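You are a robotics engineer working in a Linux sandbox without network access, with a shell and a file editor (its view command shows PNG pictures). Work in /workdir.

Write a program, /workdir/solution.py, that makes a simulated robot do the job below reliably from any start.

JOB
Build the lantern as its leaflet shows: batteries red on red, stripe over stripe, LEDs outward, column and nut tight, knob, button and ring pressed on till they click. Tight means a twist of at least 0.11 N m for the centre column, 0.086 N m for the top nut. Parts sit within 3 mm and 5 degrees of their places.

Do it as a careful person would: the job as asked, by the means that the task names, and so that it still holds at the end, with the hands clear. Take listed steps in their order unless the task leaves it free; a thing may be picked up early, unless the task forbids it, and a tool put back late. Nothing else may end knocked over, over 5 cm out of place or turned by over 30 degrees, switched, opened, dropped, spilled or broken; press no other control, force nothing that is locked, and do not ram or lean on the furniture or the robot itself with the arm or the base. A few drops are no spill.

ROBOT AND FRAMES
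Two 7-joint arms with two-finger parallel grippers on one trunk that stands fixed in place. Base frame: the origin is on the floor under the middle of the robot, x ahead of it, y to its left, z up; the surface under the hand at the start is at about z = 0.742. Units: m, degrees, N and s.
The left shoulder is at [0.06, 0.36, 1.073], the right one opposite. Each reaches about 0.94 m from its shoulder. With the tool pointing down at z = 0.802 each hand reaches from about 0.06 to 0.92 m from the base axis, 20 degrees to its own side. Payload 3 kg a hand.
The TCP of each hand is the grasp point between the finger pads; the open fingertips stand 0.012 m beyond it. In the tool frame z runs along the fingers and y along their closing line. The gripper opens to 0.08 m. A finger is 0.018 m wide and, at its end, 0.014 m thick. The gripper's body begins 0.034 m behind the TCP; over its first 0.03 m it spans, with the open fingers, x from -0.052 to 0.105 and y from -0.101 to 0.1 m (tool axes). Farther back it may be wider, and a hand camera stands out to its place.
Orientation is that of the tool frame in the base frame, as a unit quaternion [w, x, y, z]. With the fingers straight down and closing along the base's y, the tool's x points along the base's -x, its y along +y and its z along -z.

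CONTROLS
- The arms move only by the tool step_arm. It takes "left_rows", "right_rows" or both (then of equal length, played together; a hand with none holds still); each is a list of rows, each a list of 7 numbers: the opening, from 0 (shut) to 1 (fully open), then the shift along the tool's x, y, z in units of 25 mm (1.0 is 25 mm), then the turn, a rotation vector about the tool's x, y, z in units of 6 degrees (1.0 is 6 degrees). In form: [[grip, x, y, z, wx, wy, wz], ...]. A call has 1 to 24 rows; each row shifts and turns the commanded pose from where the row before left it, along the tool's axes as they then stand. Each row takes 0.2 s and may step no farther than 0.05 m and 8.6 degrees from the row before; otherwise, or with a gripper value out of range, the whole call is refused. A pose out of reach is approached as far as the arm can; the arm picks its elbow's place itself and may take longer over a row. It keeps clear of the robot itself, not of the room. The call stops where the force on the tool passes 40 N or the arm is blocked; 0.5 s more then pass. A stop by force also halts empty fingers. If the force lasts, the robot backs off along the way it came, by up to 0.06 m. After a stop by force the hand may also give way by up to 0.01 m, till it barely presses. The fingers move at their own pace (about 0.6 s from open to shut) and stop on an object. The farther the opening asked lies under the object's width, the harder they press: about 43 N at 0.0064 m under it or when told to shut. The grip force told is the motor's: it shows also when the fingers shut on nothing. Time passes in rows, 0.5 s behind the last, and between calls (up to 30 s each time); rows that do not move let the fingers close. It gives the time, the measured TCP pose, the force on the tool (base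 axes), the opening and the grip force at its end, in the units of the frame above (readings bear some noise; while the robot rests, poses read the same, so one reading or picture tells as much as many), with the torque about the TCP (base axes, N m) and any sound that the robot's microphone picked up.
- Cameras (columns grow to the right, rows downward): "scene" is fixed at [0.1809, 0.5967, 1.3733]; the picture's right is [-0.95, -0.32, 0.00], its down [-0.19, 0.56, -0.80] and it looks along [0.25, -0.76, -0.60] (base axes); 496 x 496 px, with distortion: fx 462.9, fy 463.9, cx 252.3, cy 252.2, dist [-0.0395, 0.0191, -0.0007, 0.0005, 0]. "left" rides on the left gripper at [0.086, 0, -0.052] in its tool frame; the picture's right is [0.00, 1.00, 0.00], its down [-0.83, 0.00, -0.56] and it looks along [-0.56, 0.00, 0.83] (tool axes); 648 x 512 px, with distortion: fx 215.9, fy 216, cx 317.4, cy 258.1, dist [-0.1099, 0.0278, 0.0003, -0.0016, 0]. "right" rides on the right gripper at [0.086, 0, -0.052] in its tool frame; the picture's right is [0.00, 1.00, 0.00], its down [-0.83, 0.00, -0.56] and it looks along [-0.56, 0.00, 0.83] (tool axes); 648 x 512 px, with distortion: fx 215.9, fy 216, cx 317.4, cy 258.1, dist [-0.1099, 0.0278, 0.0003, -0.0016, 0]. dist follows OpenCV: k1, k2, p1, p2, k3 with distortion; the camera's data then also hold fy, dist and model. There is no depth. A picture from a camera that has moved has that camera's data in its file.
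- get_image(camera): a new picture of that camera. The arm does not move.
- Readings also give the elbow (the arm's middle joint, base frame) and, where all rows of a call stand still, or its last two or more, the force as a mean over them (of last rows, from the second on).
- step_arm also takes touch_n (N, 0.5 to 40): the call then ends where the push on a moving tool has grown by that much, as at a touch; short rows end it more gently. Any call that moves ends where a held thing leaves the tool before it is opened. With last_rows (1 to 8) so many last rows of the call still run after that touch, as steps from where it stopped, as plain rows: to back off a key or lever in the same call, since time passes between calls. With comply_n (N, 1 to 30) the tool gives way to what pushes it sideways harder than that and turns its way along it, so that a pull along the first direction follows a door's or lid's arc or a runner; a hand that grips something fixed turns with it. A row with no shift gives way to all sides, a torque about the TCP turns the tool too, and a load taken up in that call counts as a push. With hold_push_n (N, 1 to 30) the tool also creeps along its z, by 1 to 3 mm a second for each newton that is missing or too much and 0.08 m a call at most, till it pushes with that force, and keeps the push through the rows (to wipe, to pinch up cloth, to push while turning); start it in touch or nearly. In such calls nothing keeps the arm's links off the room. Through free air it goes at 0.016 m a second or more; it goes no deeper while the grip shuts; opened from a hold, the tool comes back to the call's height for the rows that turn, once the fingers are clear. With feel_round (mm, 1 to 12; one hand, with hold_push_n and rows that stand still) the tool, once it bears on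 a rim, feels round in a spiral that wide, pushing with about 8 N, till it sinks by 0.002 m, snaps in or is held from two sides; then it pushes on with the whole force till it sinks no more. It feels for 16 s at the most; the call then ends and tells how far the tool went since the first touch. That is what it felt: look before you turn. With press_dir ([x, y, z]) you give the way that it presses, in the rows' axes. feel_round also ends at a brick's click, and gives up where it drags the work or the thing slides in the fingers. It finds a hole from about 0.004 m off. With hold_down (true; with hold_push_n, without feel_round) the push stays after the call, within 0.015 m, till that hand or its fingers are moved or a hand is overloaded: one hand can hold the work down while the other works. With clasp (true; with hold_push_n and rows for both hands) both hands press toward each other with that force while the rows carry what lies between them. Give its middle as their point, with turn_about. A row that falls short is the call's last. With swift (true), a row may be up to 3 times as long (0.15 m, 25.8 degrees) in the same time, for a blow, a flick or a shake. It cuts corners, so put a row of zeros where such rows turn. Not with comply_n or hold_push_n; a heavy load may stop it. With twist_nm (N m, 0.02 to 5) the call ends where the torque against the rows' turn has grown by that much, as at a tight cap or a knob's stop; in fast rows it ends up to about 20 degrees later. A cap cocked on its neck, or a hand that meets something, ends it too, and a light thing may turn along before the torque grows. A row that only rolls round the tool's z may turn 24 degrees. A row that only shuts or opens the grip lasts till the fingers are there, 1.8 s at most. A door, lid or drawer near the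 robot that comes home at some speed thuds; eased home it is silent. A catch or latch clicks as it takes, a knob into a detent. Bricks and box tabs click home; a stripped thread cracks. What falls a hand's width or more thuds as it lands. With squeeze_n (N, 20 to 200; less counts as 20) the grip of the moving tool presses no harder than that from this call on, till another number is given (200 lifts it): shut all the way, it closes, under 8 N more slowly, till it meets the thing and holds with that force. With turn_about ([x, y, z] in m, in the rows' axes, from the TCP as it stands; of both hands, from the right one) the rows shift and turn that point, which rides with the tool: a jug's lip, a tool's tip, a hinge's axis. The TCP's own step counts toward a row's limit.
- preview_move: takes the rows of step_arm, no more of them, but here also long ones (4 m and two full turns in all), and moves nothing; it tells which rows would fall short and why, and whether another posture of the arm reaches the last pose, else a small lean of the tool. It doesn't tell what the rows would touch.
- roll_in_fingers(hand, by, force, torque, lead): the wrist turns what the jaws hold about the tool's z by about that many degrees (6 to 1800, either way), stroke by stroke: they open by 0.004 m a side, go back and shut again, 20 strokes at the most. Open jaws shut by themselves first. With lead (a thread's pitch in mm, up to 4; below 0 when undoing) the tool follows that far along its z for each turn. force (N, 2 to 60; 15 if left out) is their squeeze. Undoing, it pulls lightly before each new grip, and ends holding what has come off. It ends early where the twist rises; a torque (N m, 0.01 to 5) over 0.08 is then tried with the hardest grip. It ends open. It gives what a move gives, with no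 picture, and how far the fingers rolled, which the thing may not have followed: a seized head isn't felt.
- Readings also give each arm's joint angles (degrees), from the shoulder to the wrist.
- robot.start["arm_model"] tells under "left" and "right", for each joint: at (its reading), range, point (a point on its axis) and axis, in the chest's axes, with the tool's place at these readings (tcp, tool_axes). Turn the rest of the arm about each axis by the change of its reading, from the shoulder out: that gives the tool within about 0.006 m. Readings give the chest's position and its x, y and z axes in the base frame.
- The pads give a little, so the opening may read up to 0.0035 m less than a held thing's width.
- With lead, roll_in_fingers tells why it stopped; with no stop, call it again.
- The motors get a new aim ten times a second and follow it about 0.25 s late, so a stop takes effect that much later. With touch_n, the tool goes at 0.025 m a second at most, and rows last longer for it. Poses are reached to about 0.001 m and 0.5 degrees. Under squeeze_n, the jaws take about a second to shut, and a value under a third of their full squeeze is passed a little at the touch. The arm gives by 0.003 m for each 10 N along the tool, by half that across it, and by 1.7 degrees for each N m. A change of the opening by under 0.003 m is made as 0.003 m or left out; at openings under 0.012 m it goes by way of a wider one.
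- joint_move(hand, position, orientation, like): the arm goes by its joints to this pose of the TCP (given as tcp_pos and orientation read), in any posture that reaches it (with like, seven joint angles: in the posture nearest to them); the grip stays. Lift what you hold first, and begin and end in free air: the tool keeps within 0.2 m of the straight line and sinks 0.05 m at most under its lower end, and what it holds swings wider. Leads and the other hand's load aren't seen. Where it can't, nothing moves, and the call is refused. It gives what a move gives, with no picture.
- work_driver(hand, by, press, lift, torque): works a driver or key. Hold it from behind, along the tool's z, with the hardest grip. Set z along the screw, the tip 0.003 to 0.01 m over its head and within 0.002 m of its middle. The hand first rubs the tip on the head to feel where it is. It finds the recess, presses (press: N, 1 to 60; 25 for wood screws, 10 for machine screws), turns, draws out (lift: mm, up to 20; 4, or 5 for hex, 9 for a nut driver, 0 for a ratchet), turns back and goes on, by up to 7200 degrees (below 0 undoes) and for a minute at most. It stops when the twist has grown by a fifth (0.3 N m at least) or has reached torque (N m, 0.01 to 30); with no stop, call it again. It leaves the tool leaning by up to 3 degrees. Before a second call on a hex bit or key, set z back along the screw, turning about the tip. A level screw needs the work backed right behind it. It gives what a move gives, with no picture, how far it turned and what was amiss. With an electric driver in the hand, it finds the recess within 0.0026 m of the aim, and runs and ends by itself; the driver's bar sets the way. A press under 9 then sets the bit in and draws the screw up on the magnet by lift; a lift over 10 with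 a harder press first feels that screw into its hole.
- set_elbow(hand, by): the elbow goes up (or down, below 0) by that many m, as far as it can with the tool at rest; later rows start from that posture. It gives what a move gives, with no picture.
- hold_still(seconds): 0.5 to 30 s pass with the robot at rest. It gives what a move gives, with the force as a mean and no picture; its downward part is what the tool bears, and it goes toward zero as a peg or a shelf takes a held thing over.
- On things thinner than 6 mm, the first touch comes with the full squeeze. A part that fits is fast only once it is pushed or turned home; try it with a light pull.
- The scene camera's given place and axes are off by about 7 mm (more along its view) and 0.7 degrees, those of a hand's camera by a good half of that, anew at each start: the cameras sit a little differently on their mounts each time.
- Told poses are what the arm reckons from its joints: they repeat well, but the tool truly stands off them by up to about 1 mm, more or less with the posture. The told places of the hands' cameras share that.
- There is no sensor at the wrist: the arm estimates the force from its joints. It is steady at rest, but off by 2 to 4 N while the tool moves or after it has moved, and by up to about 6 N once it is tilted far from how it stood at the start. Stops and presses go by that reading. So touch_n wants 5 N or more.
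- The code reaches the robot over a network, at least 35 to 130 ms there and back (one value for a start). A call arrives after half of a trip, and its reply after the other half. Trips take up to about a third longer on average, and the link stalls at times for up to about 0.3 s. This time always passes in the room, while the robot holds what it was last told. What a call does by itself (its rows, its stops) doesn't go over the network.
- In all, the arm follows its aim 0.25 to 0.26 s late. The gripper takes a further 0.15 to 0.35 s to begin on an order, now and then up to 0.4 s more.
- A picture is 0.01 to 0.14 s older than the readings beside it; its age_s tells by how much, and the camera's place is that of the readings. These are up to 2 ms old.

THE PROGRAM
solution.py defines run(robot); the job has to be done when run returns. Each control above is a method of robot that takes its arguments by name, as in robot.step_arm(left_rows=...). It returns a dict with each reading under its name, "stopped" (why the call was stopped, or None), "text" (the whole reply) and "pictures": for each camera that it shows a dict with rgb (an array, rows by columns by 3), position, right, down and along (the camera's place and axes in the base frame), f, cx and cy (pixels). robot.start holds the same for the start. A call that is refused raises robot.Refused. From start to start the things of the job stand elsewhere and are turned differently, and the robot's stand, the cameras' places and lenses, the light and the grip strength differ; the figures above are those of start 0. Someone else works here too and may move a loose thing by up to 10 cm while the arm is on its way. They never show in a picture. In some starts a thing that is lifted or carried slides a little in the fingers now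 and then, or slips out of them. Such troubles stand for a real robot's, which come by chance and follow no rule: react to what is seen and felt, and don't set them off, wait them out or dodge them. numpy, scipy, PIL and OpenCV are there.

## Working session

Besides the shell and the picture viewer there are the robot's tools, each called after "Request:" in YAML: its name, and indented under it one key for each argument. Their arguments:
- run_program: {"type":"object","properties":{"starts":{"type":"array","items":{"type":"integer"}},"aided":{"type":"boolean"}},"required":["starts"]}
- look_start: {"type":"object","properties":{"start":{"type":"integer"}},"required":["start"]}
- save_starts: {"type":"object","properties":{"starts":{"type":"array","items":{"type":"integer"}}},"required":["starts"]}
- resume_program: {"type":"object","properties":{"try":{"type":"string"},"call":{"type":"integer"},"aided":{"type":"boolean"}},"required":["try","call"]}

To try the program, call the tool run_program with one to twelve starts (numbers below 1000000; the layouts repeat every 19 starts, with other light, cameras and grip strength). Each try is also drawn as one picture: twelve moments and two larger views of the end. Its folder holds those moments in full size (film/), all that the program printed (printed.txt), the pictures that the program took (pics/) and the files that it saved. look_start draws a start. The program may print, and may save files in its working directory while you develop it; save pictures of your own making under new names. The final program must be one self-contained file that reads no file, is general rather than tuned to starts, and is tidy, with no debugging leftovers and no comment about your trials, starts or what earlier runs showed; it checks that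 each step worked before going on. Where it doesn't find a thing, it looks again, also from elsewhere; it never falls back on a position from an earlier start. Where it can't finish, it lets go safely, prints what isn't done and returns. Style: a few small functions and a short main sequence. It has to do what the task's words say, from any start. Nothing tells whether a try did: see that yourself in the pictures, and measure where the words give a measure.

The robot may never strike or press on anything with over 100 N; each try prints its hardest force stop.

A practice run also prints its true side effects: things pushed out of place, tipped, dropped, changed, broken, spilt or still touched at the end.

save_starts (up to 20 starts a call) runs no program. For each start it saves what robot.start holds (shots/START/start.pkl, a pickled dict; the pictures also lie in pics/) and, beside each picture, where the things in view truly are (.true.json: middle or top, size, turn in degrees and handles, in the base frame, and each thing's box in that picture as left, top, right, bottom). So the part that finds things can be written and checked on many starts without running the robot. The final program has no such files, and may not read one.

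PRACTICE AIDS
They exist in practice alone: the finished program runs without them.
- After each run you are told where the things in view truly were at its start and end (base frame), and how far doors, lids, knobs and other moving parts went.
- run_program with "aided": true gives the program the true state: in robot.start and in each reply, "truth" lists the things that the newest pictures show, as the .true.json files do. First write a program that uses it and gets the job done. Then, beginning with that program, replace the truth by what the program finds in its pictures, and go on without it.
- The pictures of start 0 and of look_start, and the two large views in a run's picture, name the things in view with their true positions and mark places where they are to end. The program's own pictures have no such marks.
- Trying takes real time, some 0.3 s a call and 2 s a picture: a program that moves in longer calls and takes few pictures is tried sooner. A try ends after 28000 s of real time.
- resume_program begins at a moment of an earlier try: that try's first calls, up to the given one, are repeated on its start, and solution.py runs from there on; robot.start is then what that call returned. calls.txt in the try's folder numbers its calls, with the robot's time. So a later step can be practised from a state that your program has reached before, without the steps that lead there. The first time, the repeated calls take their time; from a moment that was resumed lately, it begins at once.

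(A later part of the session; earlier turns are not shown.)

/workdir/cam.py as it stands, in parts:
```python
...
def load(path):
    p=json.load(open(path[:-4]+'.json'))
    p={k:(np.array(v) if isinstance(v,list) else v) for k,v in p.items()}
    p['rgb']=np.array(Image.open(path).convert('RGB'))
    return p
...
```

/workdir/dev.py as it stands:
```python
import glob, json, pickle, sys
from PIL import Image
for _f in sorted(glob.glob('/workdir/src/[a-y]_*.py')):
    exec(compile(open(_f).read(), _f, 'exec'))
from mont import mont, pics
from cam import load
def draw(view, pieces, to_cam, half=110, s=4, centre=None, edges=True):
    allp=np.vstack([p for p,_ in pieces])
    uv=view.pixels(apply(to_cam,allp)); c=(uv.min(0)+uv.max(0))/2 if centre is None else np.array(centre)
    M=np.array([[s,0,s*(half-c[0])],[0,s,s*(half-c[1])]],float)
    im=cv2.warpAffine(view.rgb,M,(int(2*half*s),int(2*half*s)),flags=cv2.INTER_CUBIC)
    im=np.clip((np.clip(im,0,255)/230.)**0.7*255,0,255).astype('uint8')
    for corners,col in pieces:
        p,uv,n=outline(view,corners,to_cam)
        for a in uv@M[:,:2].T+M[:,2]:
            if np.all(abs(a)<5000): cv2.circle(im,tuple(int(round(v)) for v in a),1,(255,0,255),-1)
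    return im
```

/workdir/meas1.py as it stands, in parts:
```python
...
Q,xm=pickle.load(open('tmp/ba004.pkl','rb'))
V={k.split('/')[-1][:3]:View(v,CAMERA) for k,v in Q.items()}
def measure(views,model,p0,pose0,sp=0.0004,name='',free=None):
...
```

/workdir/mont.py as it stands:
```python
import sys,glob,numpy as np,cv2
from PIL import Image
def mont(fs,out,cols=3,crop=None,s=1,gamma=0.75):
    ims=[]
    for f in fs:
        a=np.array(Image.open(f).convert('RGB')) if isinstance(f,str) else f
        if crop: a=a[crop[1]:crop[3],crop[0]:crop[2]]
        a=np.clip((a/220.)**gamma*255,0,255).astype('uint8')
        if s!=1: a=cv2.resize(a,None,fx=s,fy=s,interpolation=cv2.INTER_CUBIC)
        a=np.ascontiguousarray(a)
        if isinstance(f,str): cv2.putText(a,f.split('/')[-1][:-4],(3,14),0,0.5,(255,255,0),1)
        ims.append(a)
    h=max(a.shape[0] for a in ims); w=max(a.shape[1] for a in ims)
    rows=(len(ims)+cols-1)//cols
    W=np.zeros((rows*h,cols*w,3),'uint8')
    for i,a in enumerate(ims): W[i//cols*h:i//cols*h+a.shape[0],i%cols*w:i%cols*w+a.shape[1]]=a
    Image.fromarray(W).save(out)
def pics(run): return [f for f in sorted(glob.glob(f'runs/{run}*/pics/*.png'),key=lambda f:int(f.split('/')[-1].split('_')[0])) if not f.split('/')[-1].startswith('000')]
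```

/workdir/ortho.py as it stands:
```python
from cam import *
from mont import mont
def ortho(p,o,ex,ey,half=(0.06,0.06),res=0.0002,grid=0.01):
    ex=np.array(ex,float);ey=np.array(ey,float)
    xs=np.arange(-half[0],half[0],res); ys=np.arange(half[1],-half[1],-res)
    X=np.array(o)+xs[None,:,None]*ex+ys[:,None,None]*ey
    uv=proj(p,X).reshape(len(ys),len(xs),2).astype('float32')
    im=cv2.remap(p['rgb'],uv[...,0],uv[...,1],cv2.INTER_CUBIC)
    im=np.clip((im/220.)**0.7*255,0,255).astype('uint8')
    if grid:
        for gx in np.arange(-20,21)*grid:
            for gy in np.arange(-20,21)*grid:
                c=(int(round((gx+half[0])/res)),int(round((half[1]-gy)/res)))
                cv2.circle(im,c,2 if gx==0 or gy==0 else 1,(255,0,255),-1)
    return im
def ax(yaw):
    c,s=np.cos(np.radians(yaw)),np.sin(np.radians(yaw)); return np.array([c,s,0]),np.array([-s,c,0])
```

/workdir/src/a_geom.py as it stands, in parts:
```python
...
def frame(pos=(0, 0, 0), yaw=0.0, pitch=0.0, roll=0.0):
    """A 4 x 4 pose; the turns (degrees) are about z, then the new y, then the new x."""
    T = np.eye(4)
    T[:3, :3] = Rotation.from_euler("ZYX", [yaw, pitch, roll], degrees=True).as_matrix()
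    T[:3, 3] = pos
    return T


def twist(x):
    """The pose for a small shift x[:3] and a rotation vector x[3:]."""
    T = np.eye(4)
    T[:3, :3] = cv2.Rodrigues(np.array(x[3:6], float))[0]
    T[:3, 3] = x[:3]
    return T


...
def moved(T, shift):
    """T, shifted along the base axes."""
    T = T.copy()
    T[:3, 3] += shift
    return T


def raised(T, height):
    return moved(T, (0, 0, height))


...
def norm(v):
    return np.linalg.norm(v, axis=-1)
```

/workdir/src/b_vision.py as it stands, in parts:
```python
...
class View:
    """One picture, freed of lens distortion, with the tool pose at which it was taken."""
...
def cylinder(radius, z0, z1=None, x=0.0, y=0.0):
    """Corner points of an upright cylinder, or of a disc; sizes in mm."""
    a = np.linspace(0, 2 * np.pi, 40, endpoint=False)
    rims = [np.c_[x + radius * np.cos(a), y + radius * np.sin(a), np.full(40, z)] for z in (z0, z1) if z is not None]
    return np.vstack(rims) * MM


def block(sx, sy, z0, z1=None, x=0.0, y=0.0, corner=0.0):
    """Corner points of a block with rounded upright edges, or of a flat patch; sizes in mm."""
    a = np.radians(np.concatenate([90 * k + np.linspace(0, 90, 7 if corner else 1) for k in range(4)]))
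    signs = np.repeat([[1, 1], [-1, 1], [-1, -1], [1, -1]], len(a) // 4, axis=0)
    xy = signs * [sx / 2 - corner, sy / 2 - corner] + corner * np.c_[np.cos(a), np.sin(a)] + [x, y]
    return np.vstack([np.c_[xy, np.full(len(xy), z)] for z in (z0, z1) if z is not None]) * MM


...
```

View /workdir/tmp/a.png

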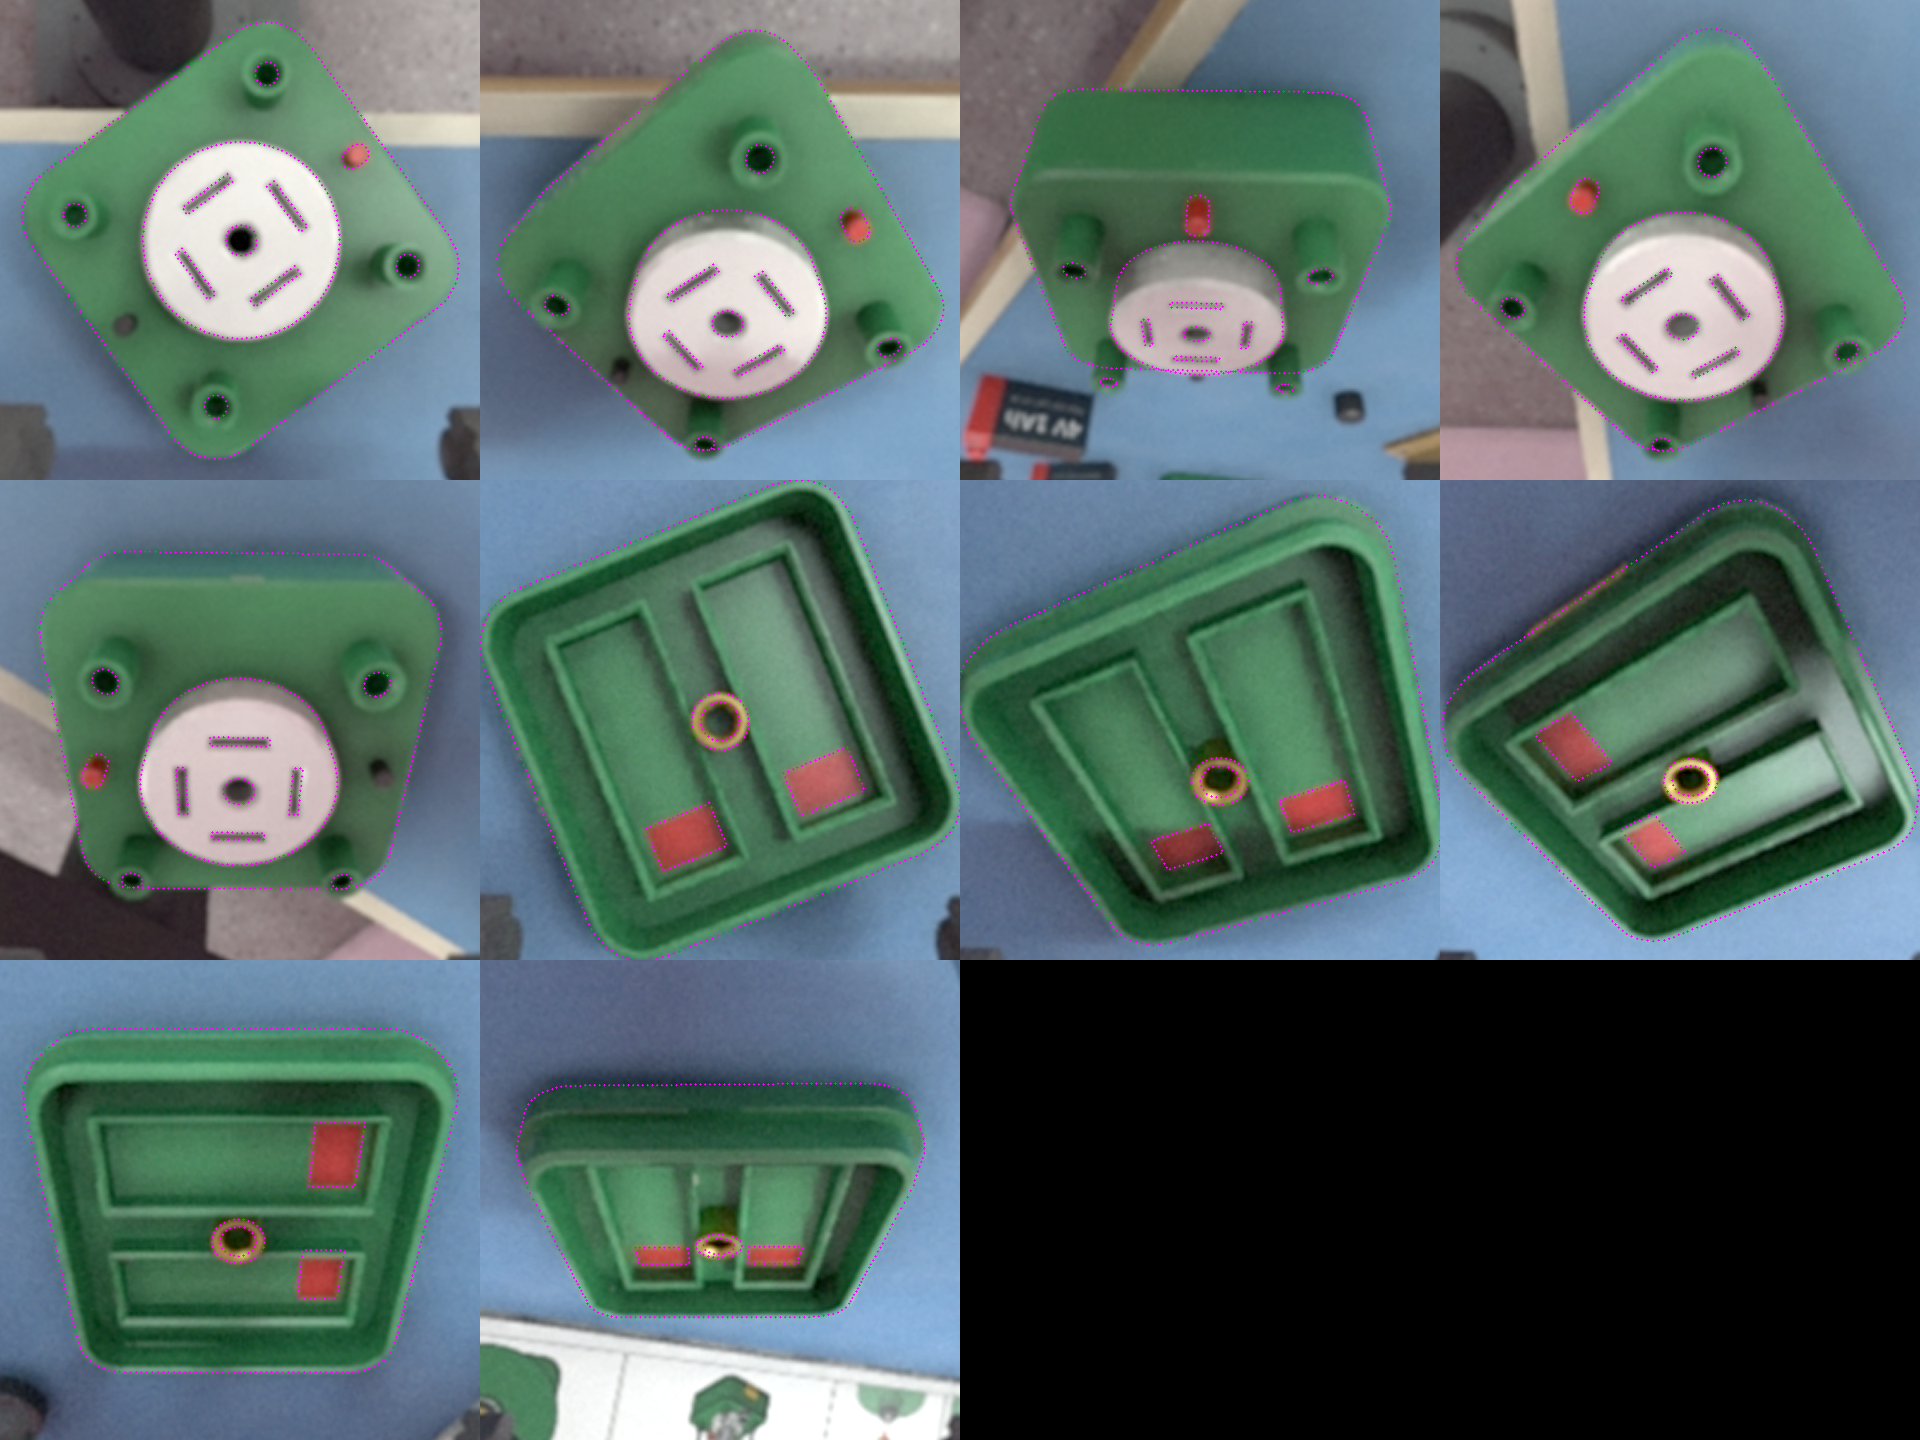

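```bash
cd /workdir; cat > src/d_arm.py <<'EOF'

# ---------------------------------------------------------------- arms

def pointing(pos, yaw=0.0, lean=0.0):
    """Tool pose with the fingers down; a positive lean tips them away from the camera's side."""
    return frame(pos, yaw, 180 - lean)


class Arm:
    def __init__(self, robot, side):
        self.robot, self.side = robot, side
        self.mount = CAMERA
        self.opening = 0.08
        self.read(robot.start)
        self.aim = self.pose

    def read(self, reply):
        self.reply = reply
        w, x, y, z = reply[self.side + "_orientation"]
        self.pose = frame(reply[self.side + "_tcp_pos"])
        self.pose[:3, :3] = Rotation.from_quat([x, y, z, w]).as_matrix()
        self.force = np.array(reply[self.side + "_force"], float)
        self.torque = np.array(reply[self.side + "_torque"], float)
        self.width = reply[self.side + "_gripper_width"]
        self.joints = np.array(reply[self.side + "_joint angles"], float)
        return reply

    def row(self, a, b):
        d = inv(a) @ b
        turn = Rotation.from_matrix(d[:3, :3]).as_rotvec(degrees=True)
        return [float(v) for v in (self.opening / 0.08, *d[:3, 3] / 0.025, *turn / 6)]

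    def follow(self, poses, **options):
        for i in range(0, len(poses), 24):
            part = poses[i:i + 24]
            rows = [self.row(a, b) for a, b in zip([self.aim] + part, part)]
            reply = self.read(self.robot.step_arm(**{self.side + "_rows": rows}, **options))
            self.aim = self.pose if reply["stopped"] or "hold_push_n" in options else part[-1]
            if reply["stopped"]:
                return False
        return True

    def move(self, *targets, step=0.04, turn=8.0, **options):
        poses = []
        for a, b in zip((self.aim,) + targets, targets):
            poses += between(a, b, step, turn)
        return self.follow(poses, **options)

    def grip(self, opening, **options):
        self.opening = opening
        self.follow([self.aim], **options)

    def look(self):
        reply = self.read(self.robot.get_image(camera=self.side))
        return View(reply["pictures"][self.side], self.mount)


def between(a, b, step, turn):
    """Poses on the straight way from a to b, without a."""
    rotation = Rotation.from_matrix(a[:3, :3].T @ b[:3, :3]).as_rotvec()
    shift = b[:3, 3] - a[:3, 3]
    count = max(1, int(np.ceil(max(norm(shift) / step, np.degrees(norm(rotation)) / turn))))
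    return [moved(a @ twist([0, 0, 0, *rotation * t]), shift * t) for t in np.arange(1, count + 1) / count]

EOF
cat > exp4.py <<'EOF'
def say(A,*a):
    t=A.reply['text'].split('\n')
    extra=[l for l in t if not l.startswith(('t:','left_','right_','chest','left joints','right joints'))]
    print(*a, 'pos',np.round(A.pose[:3,3]*1000,1),'err',np.round((A.pose[:3,3]-A.aim[:3,3])*1000,1),'F',A.force,'T',A.torque,'w',A.width,'t',A.reply['t'],extra or '')
def run(robot):
    L, R = Arm(robot, 'left'), Arm(robot, 'right')
    L.move(pointing((0.35,0.45,1.05)))
    R.move(pointing((0.43,-0.02,1.0)))
    rng=np.random.default_rng(0)
    for k in range(6):
        T=pointing(np.array([0.43,-0.02,0.9])+rng.uniform(-.03,.03,3),rng.uniform(-40,40))
        R.move(T); say(R,'move')
        v=R.look(); print('   cam-tool',np.round((inv(R.pose)@v.tool)[:3,3]*1000,2), np.round(Rotation.from_matrix((inv(T)@v.tool)[:3,:3]).as_rotvec(degrees=True),2))
        R.follow([R.aim]*2); say(R,'  wait')
        for i in range(3):
            R.move(moved(R.aim,T[:3,3]-R.pose[:3,3])); print('   corr',np.round((R.pose[:3,3]-T[:3,3])*1000,1))
    for k in range(5):
        T=pointing(np.array([0.43,-0.02,0.9])+rng.uniform(-.03,.03,3),rng.uniform(-40,40))
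        R.move(T); say(R,'move')
        for i in range(4):
            R.move(raised(R.aim,-0.003),step=0.001); say(R,'  down3')
    R.grip(0)
    R.move(pointing((0.44,-0.06,0.77))); say(R,'above')
    R.move(pointing((0.44,-0.06,0.745)),step=0.001,touch_n=5); say(R,'touch')
    R.follow([R.aim]*3); say(R,'rest')
    R.follow([R.aim]*8,hold_push_n=15); say(R,'push')
    R.follow([R.aim]*3); say(R,'rest')
    R.move(raised(R.aim,0.02)); say(R,'up')
    R.move(raised(R.aim,-0.03),step=0.005,touch_n=5); say(R,'touch')
    R.move(raised(R.aim,0.05)); say(R,'up')
EOF
cat > build.sh <<'EOF'
#!/bin/bash
cd /workdir; cat src/[a-y]_*.py "$@" > solution.py
EOF
chmod +x build.sh; ./build.sh exp4.py
```

```text
(no output)
```

Request:
run_program:
  starts: [0]
  aided: true

```text
start 0: the program crashed; ended at 8 s after 4 calls; force stops 0; side effects: none; picture: runs/006_start0/film.png
truly, at the start (base frame, m): lantern base middle [0.55, -0.152, 0.752], turned 22.0 degrees; battery middle [0.348, -0.056, 0.759], turned -165.0 degrees; battery middle [0.427, -0.167, 0.759], turned -133.0 degrees; lantern deck middle [0.337, 0.119, 0.768], turned 37.0 degrees; led board middle [0.591, 0.168, 0.783], turned -90.0 degrees; led board middle [0.589, 0.126, 0.783], turned -90.0 degrees; led board middle [0.589, 0.084, 0.783], turned -90.0 degrees; led board middle [0.589, 0.042, 0.783], turned -90.0 degrees; guard rod middle [0.615, -0.31, 0.794], turned -90.0 degrees; guard rod middle [0.615, -0.352, 0.794], turned -90.0 degrees; guard rod middle [0.615, -0.394, 0.794], turned -90.0 degrees; guard rod middle [0.615, -0.436, 0.794], turned -90.0 degrees; board retainer middle [0.349, -0.345, 0.749], turned 29.0 degrees; clear globe middle [0.532, -0.536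, 0.788], turned 29.0 degrees; lantern hood middle [0.501, -0.361, 0.756], turned -159.0 degrees; dimmer knob middle [0.49, 0.056, 0.749], turned -153.0 degrees
truly, at the end (base frame, m): lantern base middle [0.55, -0.152, 0.752], turned 22.0 degrees; battery middle [0.348, -0.056, 0.759], turned -165.0 degrees; battery middle [0.427, -0.167, 0.759], turned -133.0 degrees; lantern deck middle [0.337, 0.119, 0.768], turned 37.0 degrees; led board middle [0.591, 0.168, 0.783], turned -90.0 degrees; led board middle [0.589, 0.126, 0.783], turned -90.0 degrees; led board middle [0.589, 0.084, 0.783], turned -90.0 degrees; led board middle [0.589, 0.042, 0.783], turned -90.0 degrees; guard rod middle [0.615, -0.31, 0.794], turned -90.0 degrees; guard rod middle [0.615, -0.352, 0.794], turned -90.0 degrees; guard rod middle [0.615, -0.394, 0.794], turned -90.0 degrees; guard rod middle [0.615, -0.436, 0.794], turned -90.0 degrees; board retainer middle [0.349, -0.345, 0.749], turned 29.0 degrees; clear globe middle [0.532, -0.536, 0.788], turned 29.0 degrees; lantern hood middle [0.501, -0.361, 0.756], turned -159.0 degrees; dimmer knob middle [0.49, 0.056, 0.749], turned -153.0 degrees
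move pos [437.8 -34.2 873. ] err [-0.4 -0.4  0.5] F [ 0.2  0.6 -0.2] T [0.   0.04 0.05] w 0.0799 t 7.7 
Traceback (most recent call last):
  File "solution.py", line 251, in run
    v=R.look(); print('   cam-tool',np.round((inv(R.pose)@v.tool)[:3,3]*1000,2), np.round(Rotation.from_matrix((inv(T)@v.tool)[:3,:3]).as_rotvec(degrees=True),2))
  File "solution.py", line 228, in look
    reply = self.read(self.robot.get_image(camera=self.side))
  File "solution.py", line 193, in read
    w, x, y, z = reply[self.side + "_orientation"]
                 ~~~~~^^^^^^^^^^^^^^^^^^^^^^^^^^^^
KeyError: 'right_orientation'
```

```bash
cd /workdir; cat $(ls -d runs/* | tail -1)/printed.txt
```

```text
move pos [437.8 -34.2 873. ] err [-0.4 -0.4  0.5] F [ 0.2  0.6 -0.2] T [0.   0.04 0.05] w 0.0799 t 7.7 
Traceback (most recent call last):
  File "solution.py", line 251, in run
    v=R.look(); print('   cam-tool',np.round((inv(R.pose)@v.tool)[:3,3]*1000,2), np.round(Rotation.from_matrix((inv(T)@v.tool)[:3,:3]).as_rotvec(degrees=True),2))
  File "solution.py", line 228, in look
    reply = self.read(self.robot.get_image(camera=self.side))
  File "solution.py", line 193, in read
    w, x, y, z = reply[self.side + "_orientation"]
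                 ~~~~~^^^^^^^^^^^^^^^^^^^^^^^^^^^^
KeyError: 'right_orientation'
```

```bash
cd /workdir; sed -i 's/reply = self.read(self.robot.get_image(camera=self.side))/reply = self.robot.get_image(camera=self.side)/' src/d_arm.py; ./build.sh exp4.py
```

```text
(no output)
```

Request:
run_program:
  starts: [0]
  aided: true

```text
start 0: the program ran to its end; ended at 85 s after 72 calls; force stops 1, the hardest at 40 N; side effects: none; picture: runs/007_start0/film.png
truly, at the start (base frame, m): lantern base middle [0.55, -0.152, 0.752], turned 22.0 degrees; battery middle [0.348, -0.056, 0.759], turned -165.0 degrees; battery middle [0.427, -0.167, 0.759], turned -133.0 degrees; lantern deck middle [0.337, 0.119, 0.768], turned 37.0 degrees; led board middle [0.591, 0.168, 0.783], turned -90.0 degrees; led board middle [0.589, 0.126, 0.783], turned -90.0 degrees; led board middle [0.589, 0.084, 0.783], turned -90.0 degrees; led board middle [0.589, 0.042, 0.783], turned -90.0 degrees; guard rod middle [0.615, -0.31, 0.794], turned -90.0 degrees; guard rod middle [0.615, -0.352, 0.794], turned -90.0 degrees; guard rod middle [0.615, -0.394, 0.794], turned -90.0 degrees; guard rod middle [0.615, -0.436, 0.794], turned -90.0 degrees; board retainer middle [0.349, -0.345, 0.749], turned 29.0 degrees; clear globe middle [0.532, -0.536, 0.788], turned 29.0 degrees; lantern hood middle [0.501, -0.361, 0.756], turned -159.0 degrees; dimmer knob middle [0.49, 0.056, 0.749], turned -153.0 degrees
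truly, at the end (base frame, m): lantern base middle [0.55, -0.152, 0.752], turned 22.0 degrees; battery middle [0.348, -0.056, 0.759], turned -165.0 degrees; battery middle [0.427, -0.167, 0.759], turned -133.0 degrees; lantern deck middle [0.337, 0.119, 0.768], turned 37.0 degrees; led board middle [0.591, 0.168, 0.783], turned -90.0 degrees; led board middle [0.589, 0.126, 0.783], turned -90.0 degrees; led board middle [0.589, 0.084, 0.783], turned -90.0 degrees; led board middle [0.589, 0.042, 0.783], turned -90.0 degrees; guard rod middle [0.615, -0.31, 0.794], turned -90.0 degrees; guard rod middle [0.615, -0.352, 0.794], turned -90.0 degrees; guard rod middle [0.615, -0.394, 0.794], turned -90.0 degrees; guard rod middle [0.615, -0.436, 0.794], turned -90.0 degrees; board retainer middle [0.349, -0.345, 0.749], turned 29.0 degrees; clear globe middle [0.532, -0.536, 0.788], turned 29.0 degrees; lantern hood middle [0.501, -0.361, 0.756], turned -159.0 degrees; dimmer knob middle [0.49, 0.056, 0.749], turned -153.0 degrees
[-0.1  0.5  0.5] F [-0.3  0.6  0.1] T [-0.03 -0.11  0.2 ] w 0.0799 t 55.1 
  down3 pos [408.   -6.5 890.4] err [-0.1  0.2  0.9] F [-0.1  0.9  0.6] T [-0.12 -0.03  0.17] w 0.0799 t 56.5 
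move pos [429.    2.9 927.1] err [-0.2 -0.5  1.1] F [-0.6  1.1 -0.5] T [-0.19  0.13  0.01] w 0.0799 t 57.5 
  down3 pos [429.6   3.4 923.7] err [0.4 0.  0.7] F [ 0.  -0.4  0.5] T [ 0.03 -0.01  0.  ] w 0.0799 t 58.9 
  down3 pos [429.4   3.6 921.1] err [0.2 0.2 1.1] F [-0.9 -0.2 -0.3] T [-0.03 -0.09 -0.01] w 0.0799 t 60.3 
  down3 pos [429.    3.3 917.2] err [-0.2 -0.1  0.2] F [-0.6  0.7 -0.5] T [-0.21 -0.09  0.05] w 0.0799 t 61.6 
  down3 pos [429.5   3.5 914.7] err [0.3 0.1 0.7] F [ 0.4  0.6 -1. ] T [-0.09 -0.01  0.11] w 0.0799 t 63.0 
move pos [434.3 -30.9 905.8] err [ 0.  -0.2  0.1] F [-0.7  0.2 -1. ] T [-0.02  0.02  0.12] w 0.0799 t 63.8 
  down3 pos [434.4 -30.8 903.3] err [ 0.1 -0.1  0.6] F [-0.7  0.8 -1. ] T [-0.05  0.    0.16] w 0.0799 t 65.2 
  down3 pos [434.4 -30.9 899.8] err [ 0.1 -0.2  0.1] F [-0.9  1.  -1.4] T [-0.05 -0.06  0.21] w 0.0799 t 66.6 
  down3 pos [434.3 -30.9 896.9] err [ 0.  -0.2  0.2] F [-1.6  0.2  0.4] T [ 0.01 -0.16  0.13] w 0.0799 t 68.0 
  down3 pos [434.5 -30.9 893.5] err [ 0.2 -0.2 -0.2] F [-1.3  0.6 -0.7] T [-0.18 -0.16  0.07] w 0.0799 t 69.3 
above pos [440.  -59.6 769.8] err [ 0.   0.4 -0.2] F [-0.7 -0.7  0.7] T [ 0.   -0.09  0.07] w 0.0 t 72.2 
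touch pos [440.  -59.6 753.4] err [0. 0. 0.] F [-0.6 -0.8  0.6] T [ 0.06 -0.07  0.05] w 0.0 t 76.8 ["stopped in row 20 (right hand): the force on the tool changed by as much as was asked; the commanded pose now lies on the row's line, as far along as the tool got"]
rest pos [440.  -59.5 753.4] err [0.  0.1 0. ] F [-0.5 -0.1  0.3] T [ 0.04 -0.07  0.06] w 0.0 t 77.9 
push pos [440.  -59.5 753.4] err [0. 0. 0.] F [-5.  -4.2 16.6] T [0.1  0.07 0.06] w 0.0 t 80.1 
rest pos [440.  -59.5 753.4] err [0. 0. 0.] F [-4.8 -3.9 16.2] T [0.09 0.1  0.07] w 0.0 t 81.3 
up pos [439.5 -59.8 767.8] err [-0.5 -0.3 -5.6] F [-0.2  0.9 -0.2] T [ 0.02  0.06 -0.05] w 0.0 t 82.1 
touch pos [439.2 -59.6 753.4] err [0. 0. 0.] F [-1.   0.9 -0.6] T [-0.21 -0.14  0.03] w 0.0099 t 83.6 ['stops so far: 1, the hardest at 40 N', 'stopped in row 5 (right hand): the force on the tool passed its limit at 40 N (the readings are from after the stop); the commanded pose is now the measured one']
up pos [440.  -60.  803.8] err [ 0.8 -0.4  0.4] F [-0.2  0.3 -0.9] T [-0.11 -0.02 -0.04] w 0.0 t 84.6 ['stops so far: 1, the hardest at 40 N']
```

```bash
cd /workdir; cat $(ls -d runs/* | tail -1)/printed.txt | head -64
```

```text
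move pos [437.8 -34.2 873. ] err [-0.4 -0.4  0.5] F [ 0.2  0.6 -0.2] T [0.   0.04 0.05] w 0.0799 t 7.7 
   cam-tool [ 0.92 -0.03  0.14] [-0.3   0.09  0.1 ]
  wait pos [437.8 -34.3 873.2] err [-0.4 -0.5  0.7] F [ 0.9  0.9 -0.4] T [-0.04  0.11  0.05] w 0.0799 t 8.8 
   corr [ 0.7  0.  -0.2]
   corr [-0.7  0.4 -0.2]
   corr [ 0.6 -0.2 -0.1]
move pos [448.7   4.5 907.1] err [-0.1 -0.3  0.7] F [-0.3  0.3 -1.3] T [-0.06 -0.16 -0.09] w 0.0799 t 13.3 
   cam-tool [0.51 0.46 0.28] [-0.06 -0.28 -0.1 ]
  wait pos [448.6   4.4 907. ] err [-0.2 -0.4  0.6] F [-0.2  0.  -1.5] T [-0.04 -0.17 -0.09] w 0.0799 t 14.4 
   corr [ 0.6  0.1 -0.4]
   corr [-0.3 -0.6  0.5]
   corr [ 0.5  1.  -0.3]
move pos [432.3   6.3 919.8] err [-0.3  0.2  0.8] F [ 0.1  0.5 -0.5] T [ 0.    0.13 -0.04] w 0.0799 t 18.9 
   cam-tool [ 0.33 -0.17  0.66] [ 0.02 -0.03  0.17]
  wait pos [432.6   6.1 919.5] err [-0.  -0.   0.5] F [-0.6  0.1 -0.7] T [-0.02  0.05  0.04] w 0.0799 t 20.0 
   corr [-0.  -0.   0.5]
   corr [-0.  -0.   0.5]
   corr [-0.   0.2 -0.6]
move pos [451.1 -48.3 915.1] err [-0.3 -0.3  1.3] F [-0.9  0.  -0.4] T [-0.22 -0.08 -0.05] w 0.0799 t 23.3 
   cam-tool [0.69 0.   0.32] [-0.2   0.01  0.12]
  wait pos [451.  -48.2 914.8] err [-0.4 -0.2  1. ] F [-0.9 -0.3 -1.4] T [-0.19 -0.08 -0.06] w 0.0799 t 24.4 
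   corr [ 0.6  0.2 -0.1]
   corr [-0.1 -0.1  0.3]
   corr [ 0.2 -0.1  0. ]
move pos [451.3 -17.  889. ] err [-0.5  0.5  1. ] F [-1.3 -0.1  0.9] T [-0.05 -0.13  0.05] w 0.0799 t 27.9 
   cam-tool [0.44 0.44 0.43] [0.1  0.09 0.01]
  wait pos [451.7 -17.5 888.7] err [-0.1  0.   0.7] F [-0.7  0.   0.2] T [-0.07 -0.09  0.03] w 0.0799 t 29.0 
   corr [-0.1  0.1  0.8]
   corr [ 0.   0.1 -0.2]
   corr [ 0.   0.1 -0.1]
move pos [402.  -42.8 910.6] err [ 0.3 -0.3  0.4] F [ 0.   0.7 -2. ] T [ 0.05 -0.04  0.11] w 0.0799 t 32.5 
   cam-tool [1.09 0.43 0.41] [-0.3  -0.32 -0.17]
  wait pos [401.9 -42.7 910.7] err [ 0.2 -0.2  0.5] F [-0.7  0.3 -0.8] T [ 0.06 -0.12  0.07] w 0.0799 t 33.6 
   corr [ 0.2 -0.2  0.5]
   corr [ 0.2 -0.2  0.5]
   corr [-0.3  0.8 -0.6]
move pos [436.6 -27.1 930.9] err [-0.3 -0.1  1.1] F [0.3 0.1 0. ] T [-0.05  0.   -0.03] w 0.0799 t 37.4 
  down3 pos [437.1 -27.2 927.4] err [ 0.2 -0.2  0.6] F [ 0.4  0.6 -0.8] T [-0.1   0.15  0.02] w 0.0799 t 38.7 
  down3 pos [437.3 -27.3 924.6] err [ 0.4 -0.3  0.8] F [-0.5  0.9 -0.7] T [-0.15 -0.06  0.16] w 0.0799 t 40.1 
  down3 pos [437.2 -27.3 921.2] err [ 0.3 -0.3  0.4] F [-0.2  0.1  0.5] T [-0.03 -0.03  0.06] w 0.0799 t 41.5 
  down3 pos [437.2 -27.3 918.5] err [ 0.3 -0.3  0.7] F [ 0.1  0.2 -0.9] T [-0.03  0.02  0.07] w 0.0799 t 42.9 
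move pos [441.  -10.9 911.9] err [-0.1  0.1  0.6] F [-2.   0.  -0.3] T [ 0.13 -0.1   0.13] w 0.0799 t 44.7 
  down3 pos [441.2 -11.3 909. ] err [ 0.1 -0.3  0.7] F [-0.9  1.2 -0.4] T [-0.07 -0.04  0.04] w 0.0799 t 46.0 
  down3 pos [441.4 -11.1 906.4] err [ 0.3 -0.1  1.1] F [-0.7  0.8  0.1] T [-0.13 -0.05  0.07] w 0.0799 t 47.4 
  down3 pos [441.4 -11.  903.3] err [ 0.3 -0.   1. ] F [-0.7 -0.2 -1.8] T [-0.08 -0.11 -0.03] w 0.0799 t 48.8 
  down3 pos [441.4 -11.  900.6] err [ 0.3 -0.   1.3] F [-0.1  0.4 -0.6] T [-0.08 -0.01 -0.02] w 0.0799 t 50.2 
move pos [408.2  -7.3 902.5] err [ 0.1 -0.6  1. ] F [-0.3  0.3 -1.2] T [ 0.03 -0.1   0.05] w 0.0799 t 51.0 
  down3 pos [408.1  -6.5 899.7] err [-0.   0.2  1.2] F [-0.8 -0.9  0. ] T [ 0.27 -0.1   0.  ] w 0.0799 t 52.4 
  down3 pos [408.1  -6.3 896.7] err [-0.   0.4  1.2] F [-0.3  0.3  0.2] T [0.1 0.  0.1] w 0.0799 t 53.7 
  down3 pos [408.   -6.2 893. ] err [-0.1  0.5  0.5] F [-0.3  0.6  0.1] T [-0.03 -0.11  0.2 ] w 0.0799 t 55.1 
  down3 pos [408.   -6.5 890.4] err [-0.1  0.2  0.9] F [-0.1  0.9  0.6] T [-0.12 -0.03  0.17] w 0.0799 t 56.5 
move pos [429.    2.9 927.1] err [-0.2 -0.5  1.1] F [-0.6  1.1 -0.5] T [-0.19  0.13  0.01] w 0.0799 t 57.5 
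  down3 pos [429.6   3.4 923.7] err [0.4 0.  0.7] F [ 0.  -0.4  0.5] T [ 0.03 -0.01  0.  ] w 0.0799 t 58.9 
  down3 pos [429.4   3.6 921.1] err [0.2 0.2 1.1] F [-0.9 -0.2 -0.3] T [-0.03 -0.09 -0.01] w 0.0799 t 60.3 
  down3 pos [429.    3.3 917.2] err [-0.2 -0.1  0.2] F [-0.6  0.7 -0.5] T [-0.21 -0.09  0.05] w 0.0799 t 61.6 
  down3 pos [429.5   3.5 914.7] err [0.3 0.1 0.7] F [ 0.4  0.6 -1. ] T [-0.09 -0.01  0.11] w 0.0799 t 63.0 
move pos [434.3 -30.9 905.8] err [ 0.  -0.2  0.1] F [-0.7  0.2 -1. ] T [-0.02  0.02  0.12] w 0.0799 t 63.8 
  down3 pos [434.4 -30.8 903.3] err [ 0.1 -0.1  0.6] F [-0.7  0.8 -1. ] T [-0.05  0.    0.16] w 0.0799 t 65.2 
  down3 pos [434.4 -30.9 899.8] err [ 0.1 -0.2  0.1] F [-0.9  1.  -1.4] T [-0.05 -0.06  0.21] w 0.0799 t 66.6 
  down3 pos [434.3 -30.9 896.9] err [ 0.  -0.2  0.2] F [-1.6  0.2  0.4] T [ 0.01 -0.16  0.13] w 0.0799 t 68.0 
  down3 pos [434.5 -30.9 893.5] err [ 0.2 -0.2 -0.2] F [-1.3  0.6 -0.7] T [-0.18 -0.16  0.07] w 0.0799 t 69.3 
above pos [440.  -59.6 769.8] err [ 0.   0.4 -0.2] F [-0.7 -0.7  0.7] T [ 0.   -0.09  0.07] w 0.0 t 72.2 
touch pos [440.  -59.6 753.4] err [0. 0. 0.] F [-0.6 -0.8  0.6] T [ 0.06 -0.07  0.05] w 0.0 t 76.8 ["stopped in row 20 (right hand): the force on the tool changed by as much as was asked; the commanded pose now lies on the row's line, as far along as the tool got"]
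rest pos [440.  -59.5 753.4] err [0.  0.1 0. ] F [-0.5 -0.1  0.3] T [ 0.04 -0.07  0.06] w 0.0 t 77.9 
```

```bash
cd /workdir; cat > meas2.py <<'EOF'
from meas1 import *
from ortho import ortho
raw={f.split('/')[-1][:3]:load(f) for f in pics('004')}
ims=[]
for k,m in (('057',xm[:6]),('069',xm[:6]),('021',xm[6:12]),('028',xm[6:12])):
    p=dict(raw[k]); M=CAMERA@twist(m)
    p['position']=M[:3,3]; p['right'],p['down'],p['along']=M[:3,:3].T
    ims.append(ortho(p,[0.0088,0,0],[0,1,0],[0,0,1],(0.07,0.022),0.0001,0.005))
Image.fromarray(np.vstack(ims)).save('tmp/a.png')
ims=measure([V[k] for k in ('021','023','018')],lambda p:[(cylinder(p['R'],0,p['h']),DARK),(cylinder(p['r'],p['h']),None)],dict(R=15,h=8,r=4),frame((0.502,-0.2525,0.741)),name='nut')
ims+=measure([V[k] for k in ('028','030')],lambda p:[(cylinder(p['R'],0,p['h']),LIGHT),(cylinder(p['r'],p['h']),DARK)],dict(R=25,h=14,r=7.5),frame((0.349,-0.345,0.741)),name='ret')
ims+=measure([V[k] for k in ('033','035','043')],lambda p:[(cylinder(p['R'],0,p['h0']),GREEN),(cylinder(p['r'],p['h']),DARK),(cylinder(p['b'],p['h1'],p['h']),None)],dict(R=54,h0=4,r=4,h=28,b=17,h1=16),frame((0.501,-0.361,0.741)),name='hood')
ims+=measure([V[k] for k in ('039','041','047')],lambda p:[(cylinder(p['R'],0,p['h']),LIGHT),(cylinder(p['r'],p['h']),-LIGHT)],dict(R=29,h=92,r=27),frame((0.532,-0.536,0.741)),name='globe')
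ims+=measure([V[k] for k in ('016','018','026')],lambda p:[(block(p['l'],p['w'],0,p['h']),np.array([0,0,-1.])),(block(p['c'],p['w'],0,p['h'],x=p['l']/2-p['c']/2),RED)],dict(l=65,w=22,h=35,c=14),frame((0.427,-0.167,0.741),-133),name='bat')
ims+=measure([V[k] for k in ('069','071')],lambda p:[(cylinder(p['R'],0,p['h']),DARK)],dict(R=8.5,h=14),frame((0.49,0.056,0.741)),name='knob')
mont(ims,'tmp/b.png',4,None,0.8,1)
EOF
python3 meas2.py
```

```text
nut {'R': 14.68, 'h': 10.81, 'r': -4.17} [ 0.5027 -0.258   0.741 ] 0.4 [[-0.1, 0.1, 0.0], [0.2, -0.1, 0.1], [-0.1, -0.0, -0.1]]
ret {'R': 24.75, 'h': 13.42, 'r': 7.48} [ 0.3481 -0.3449  0.741 ] 0.76 [[-0.1, -0.0, 0.1], [0.1, 0.0, -0.0]]
hood {'R': 54.43, 'h0': 6.88, 'r': 4.27, 'h': 26.15, 'b': 17.51, 'h1': 23.38} [ 0.5005 -0.3602  0.741 ] 0.16 [[-0.1, -0.2, -0.1], [0.3, -0.0, -0.1], [-0.2, 0.3, 0.2]]
globe {'R': 29.27, 'h': 90.08, 'r': 26.5} [ 0.5311 -0.5358  0.741 ] -0.77 [[-0.2, -0.0, 0.1], [-0.0, -0.0, 0.0], [0.2, 0.0, -0.0]]
bat {'l': 64.4, 'w': 21.67, 'h': 33.9, 'c': 13.09} [ 0.4261 -0.1671  0.741 ] -132.94 [[0.2, 0.1, 0.1], [-0.2, -0.1, -0.1], [-0.0, 0.0, -0.1]]
knob {'R': 8.61, 'h': 11.99} [0.4895 0.0559 0.741 ] 0.2 [[-0.0, -0.0, 0.0], [0.0, 0.0, 0.0]]
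```

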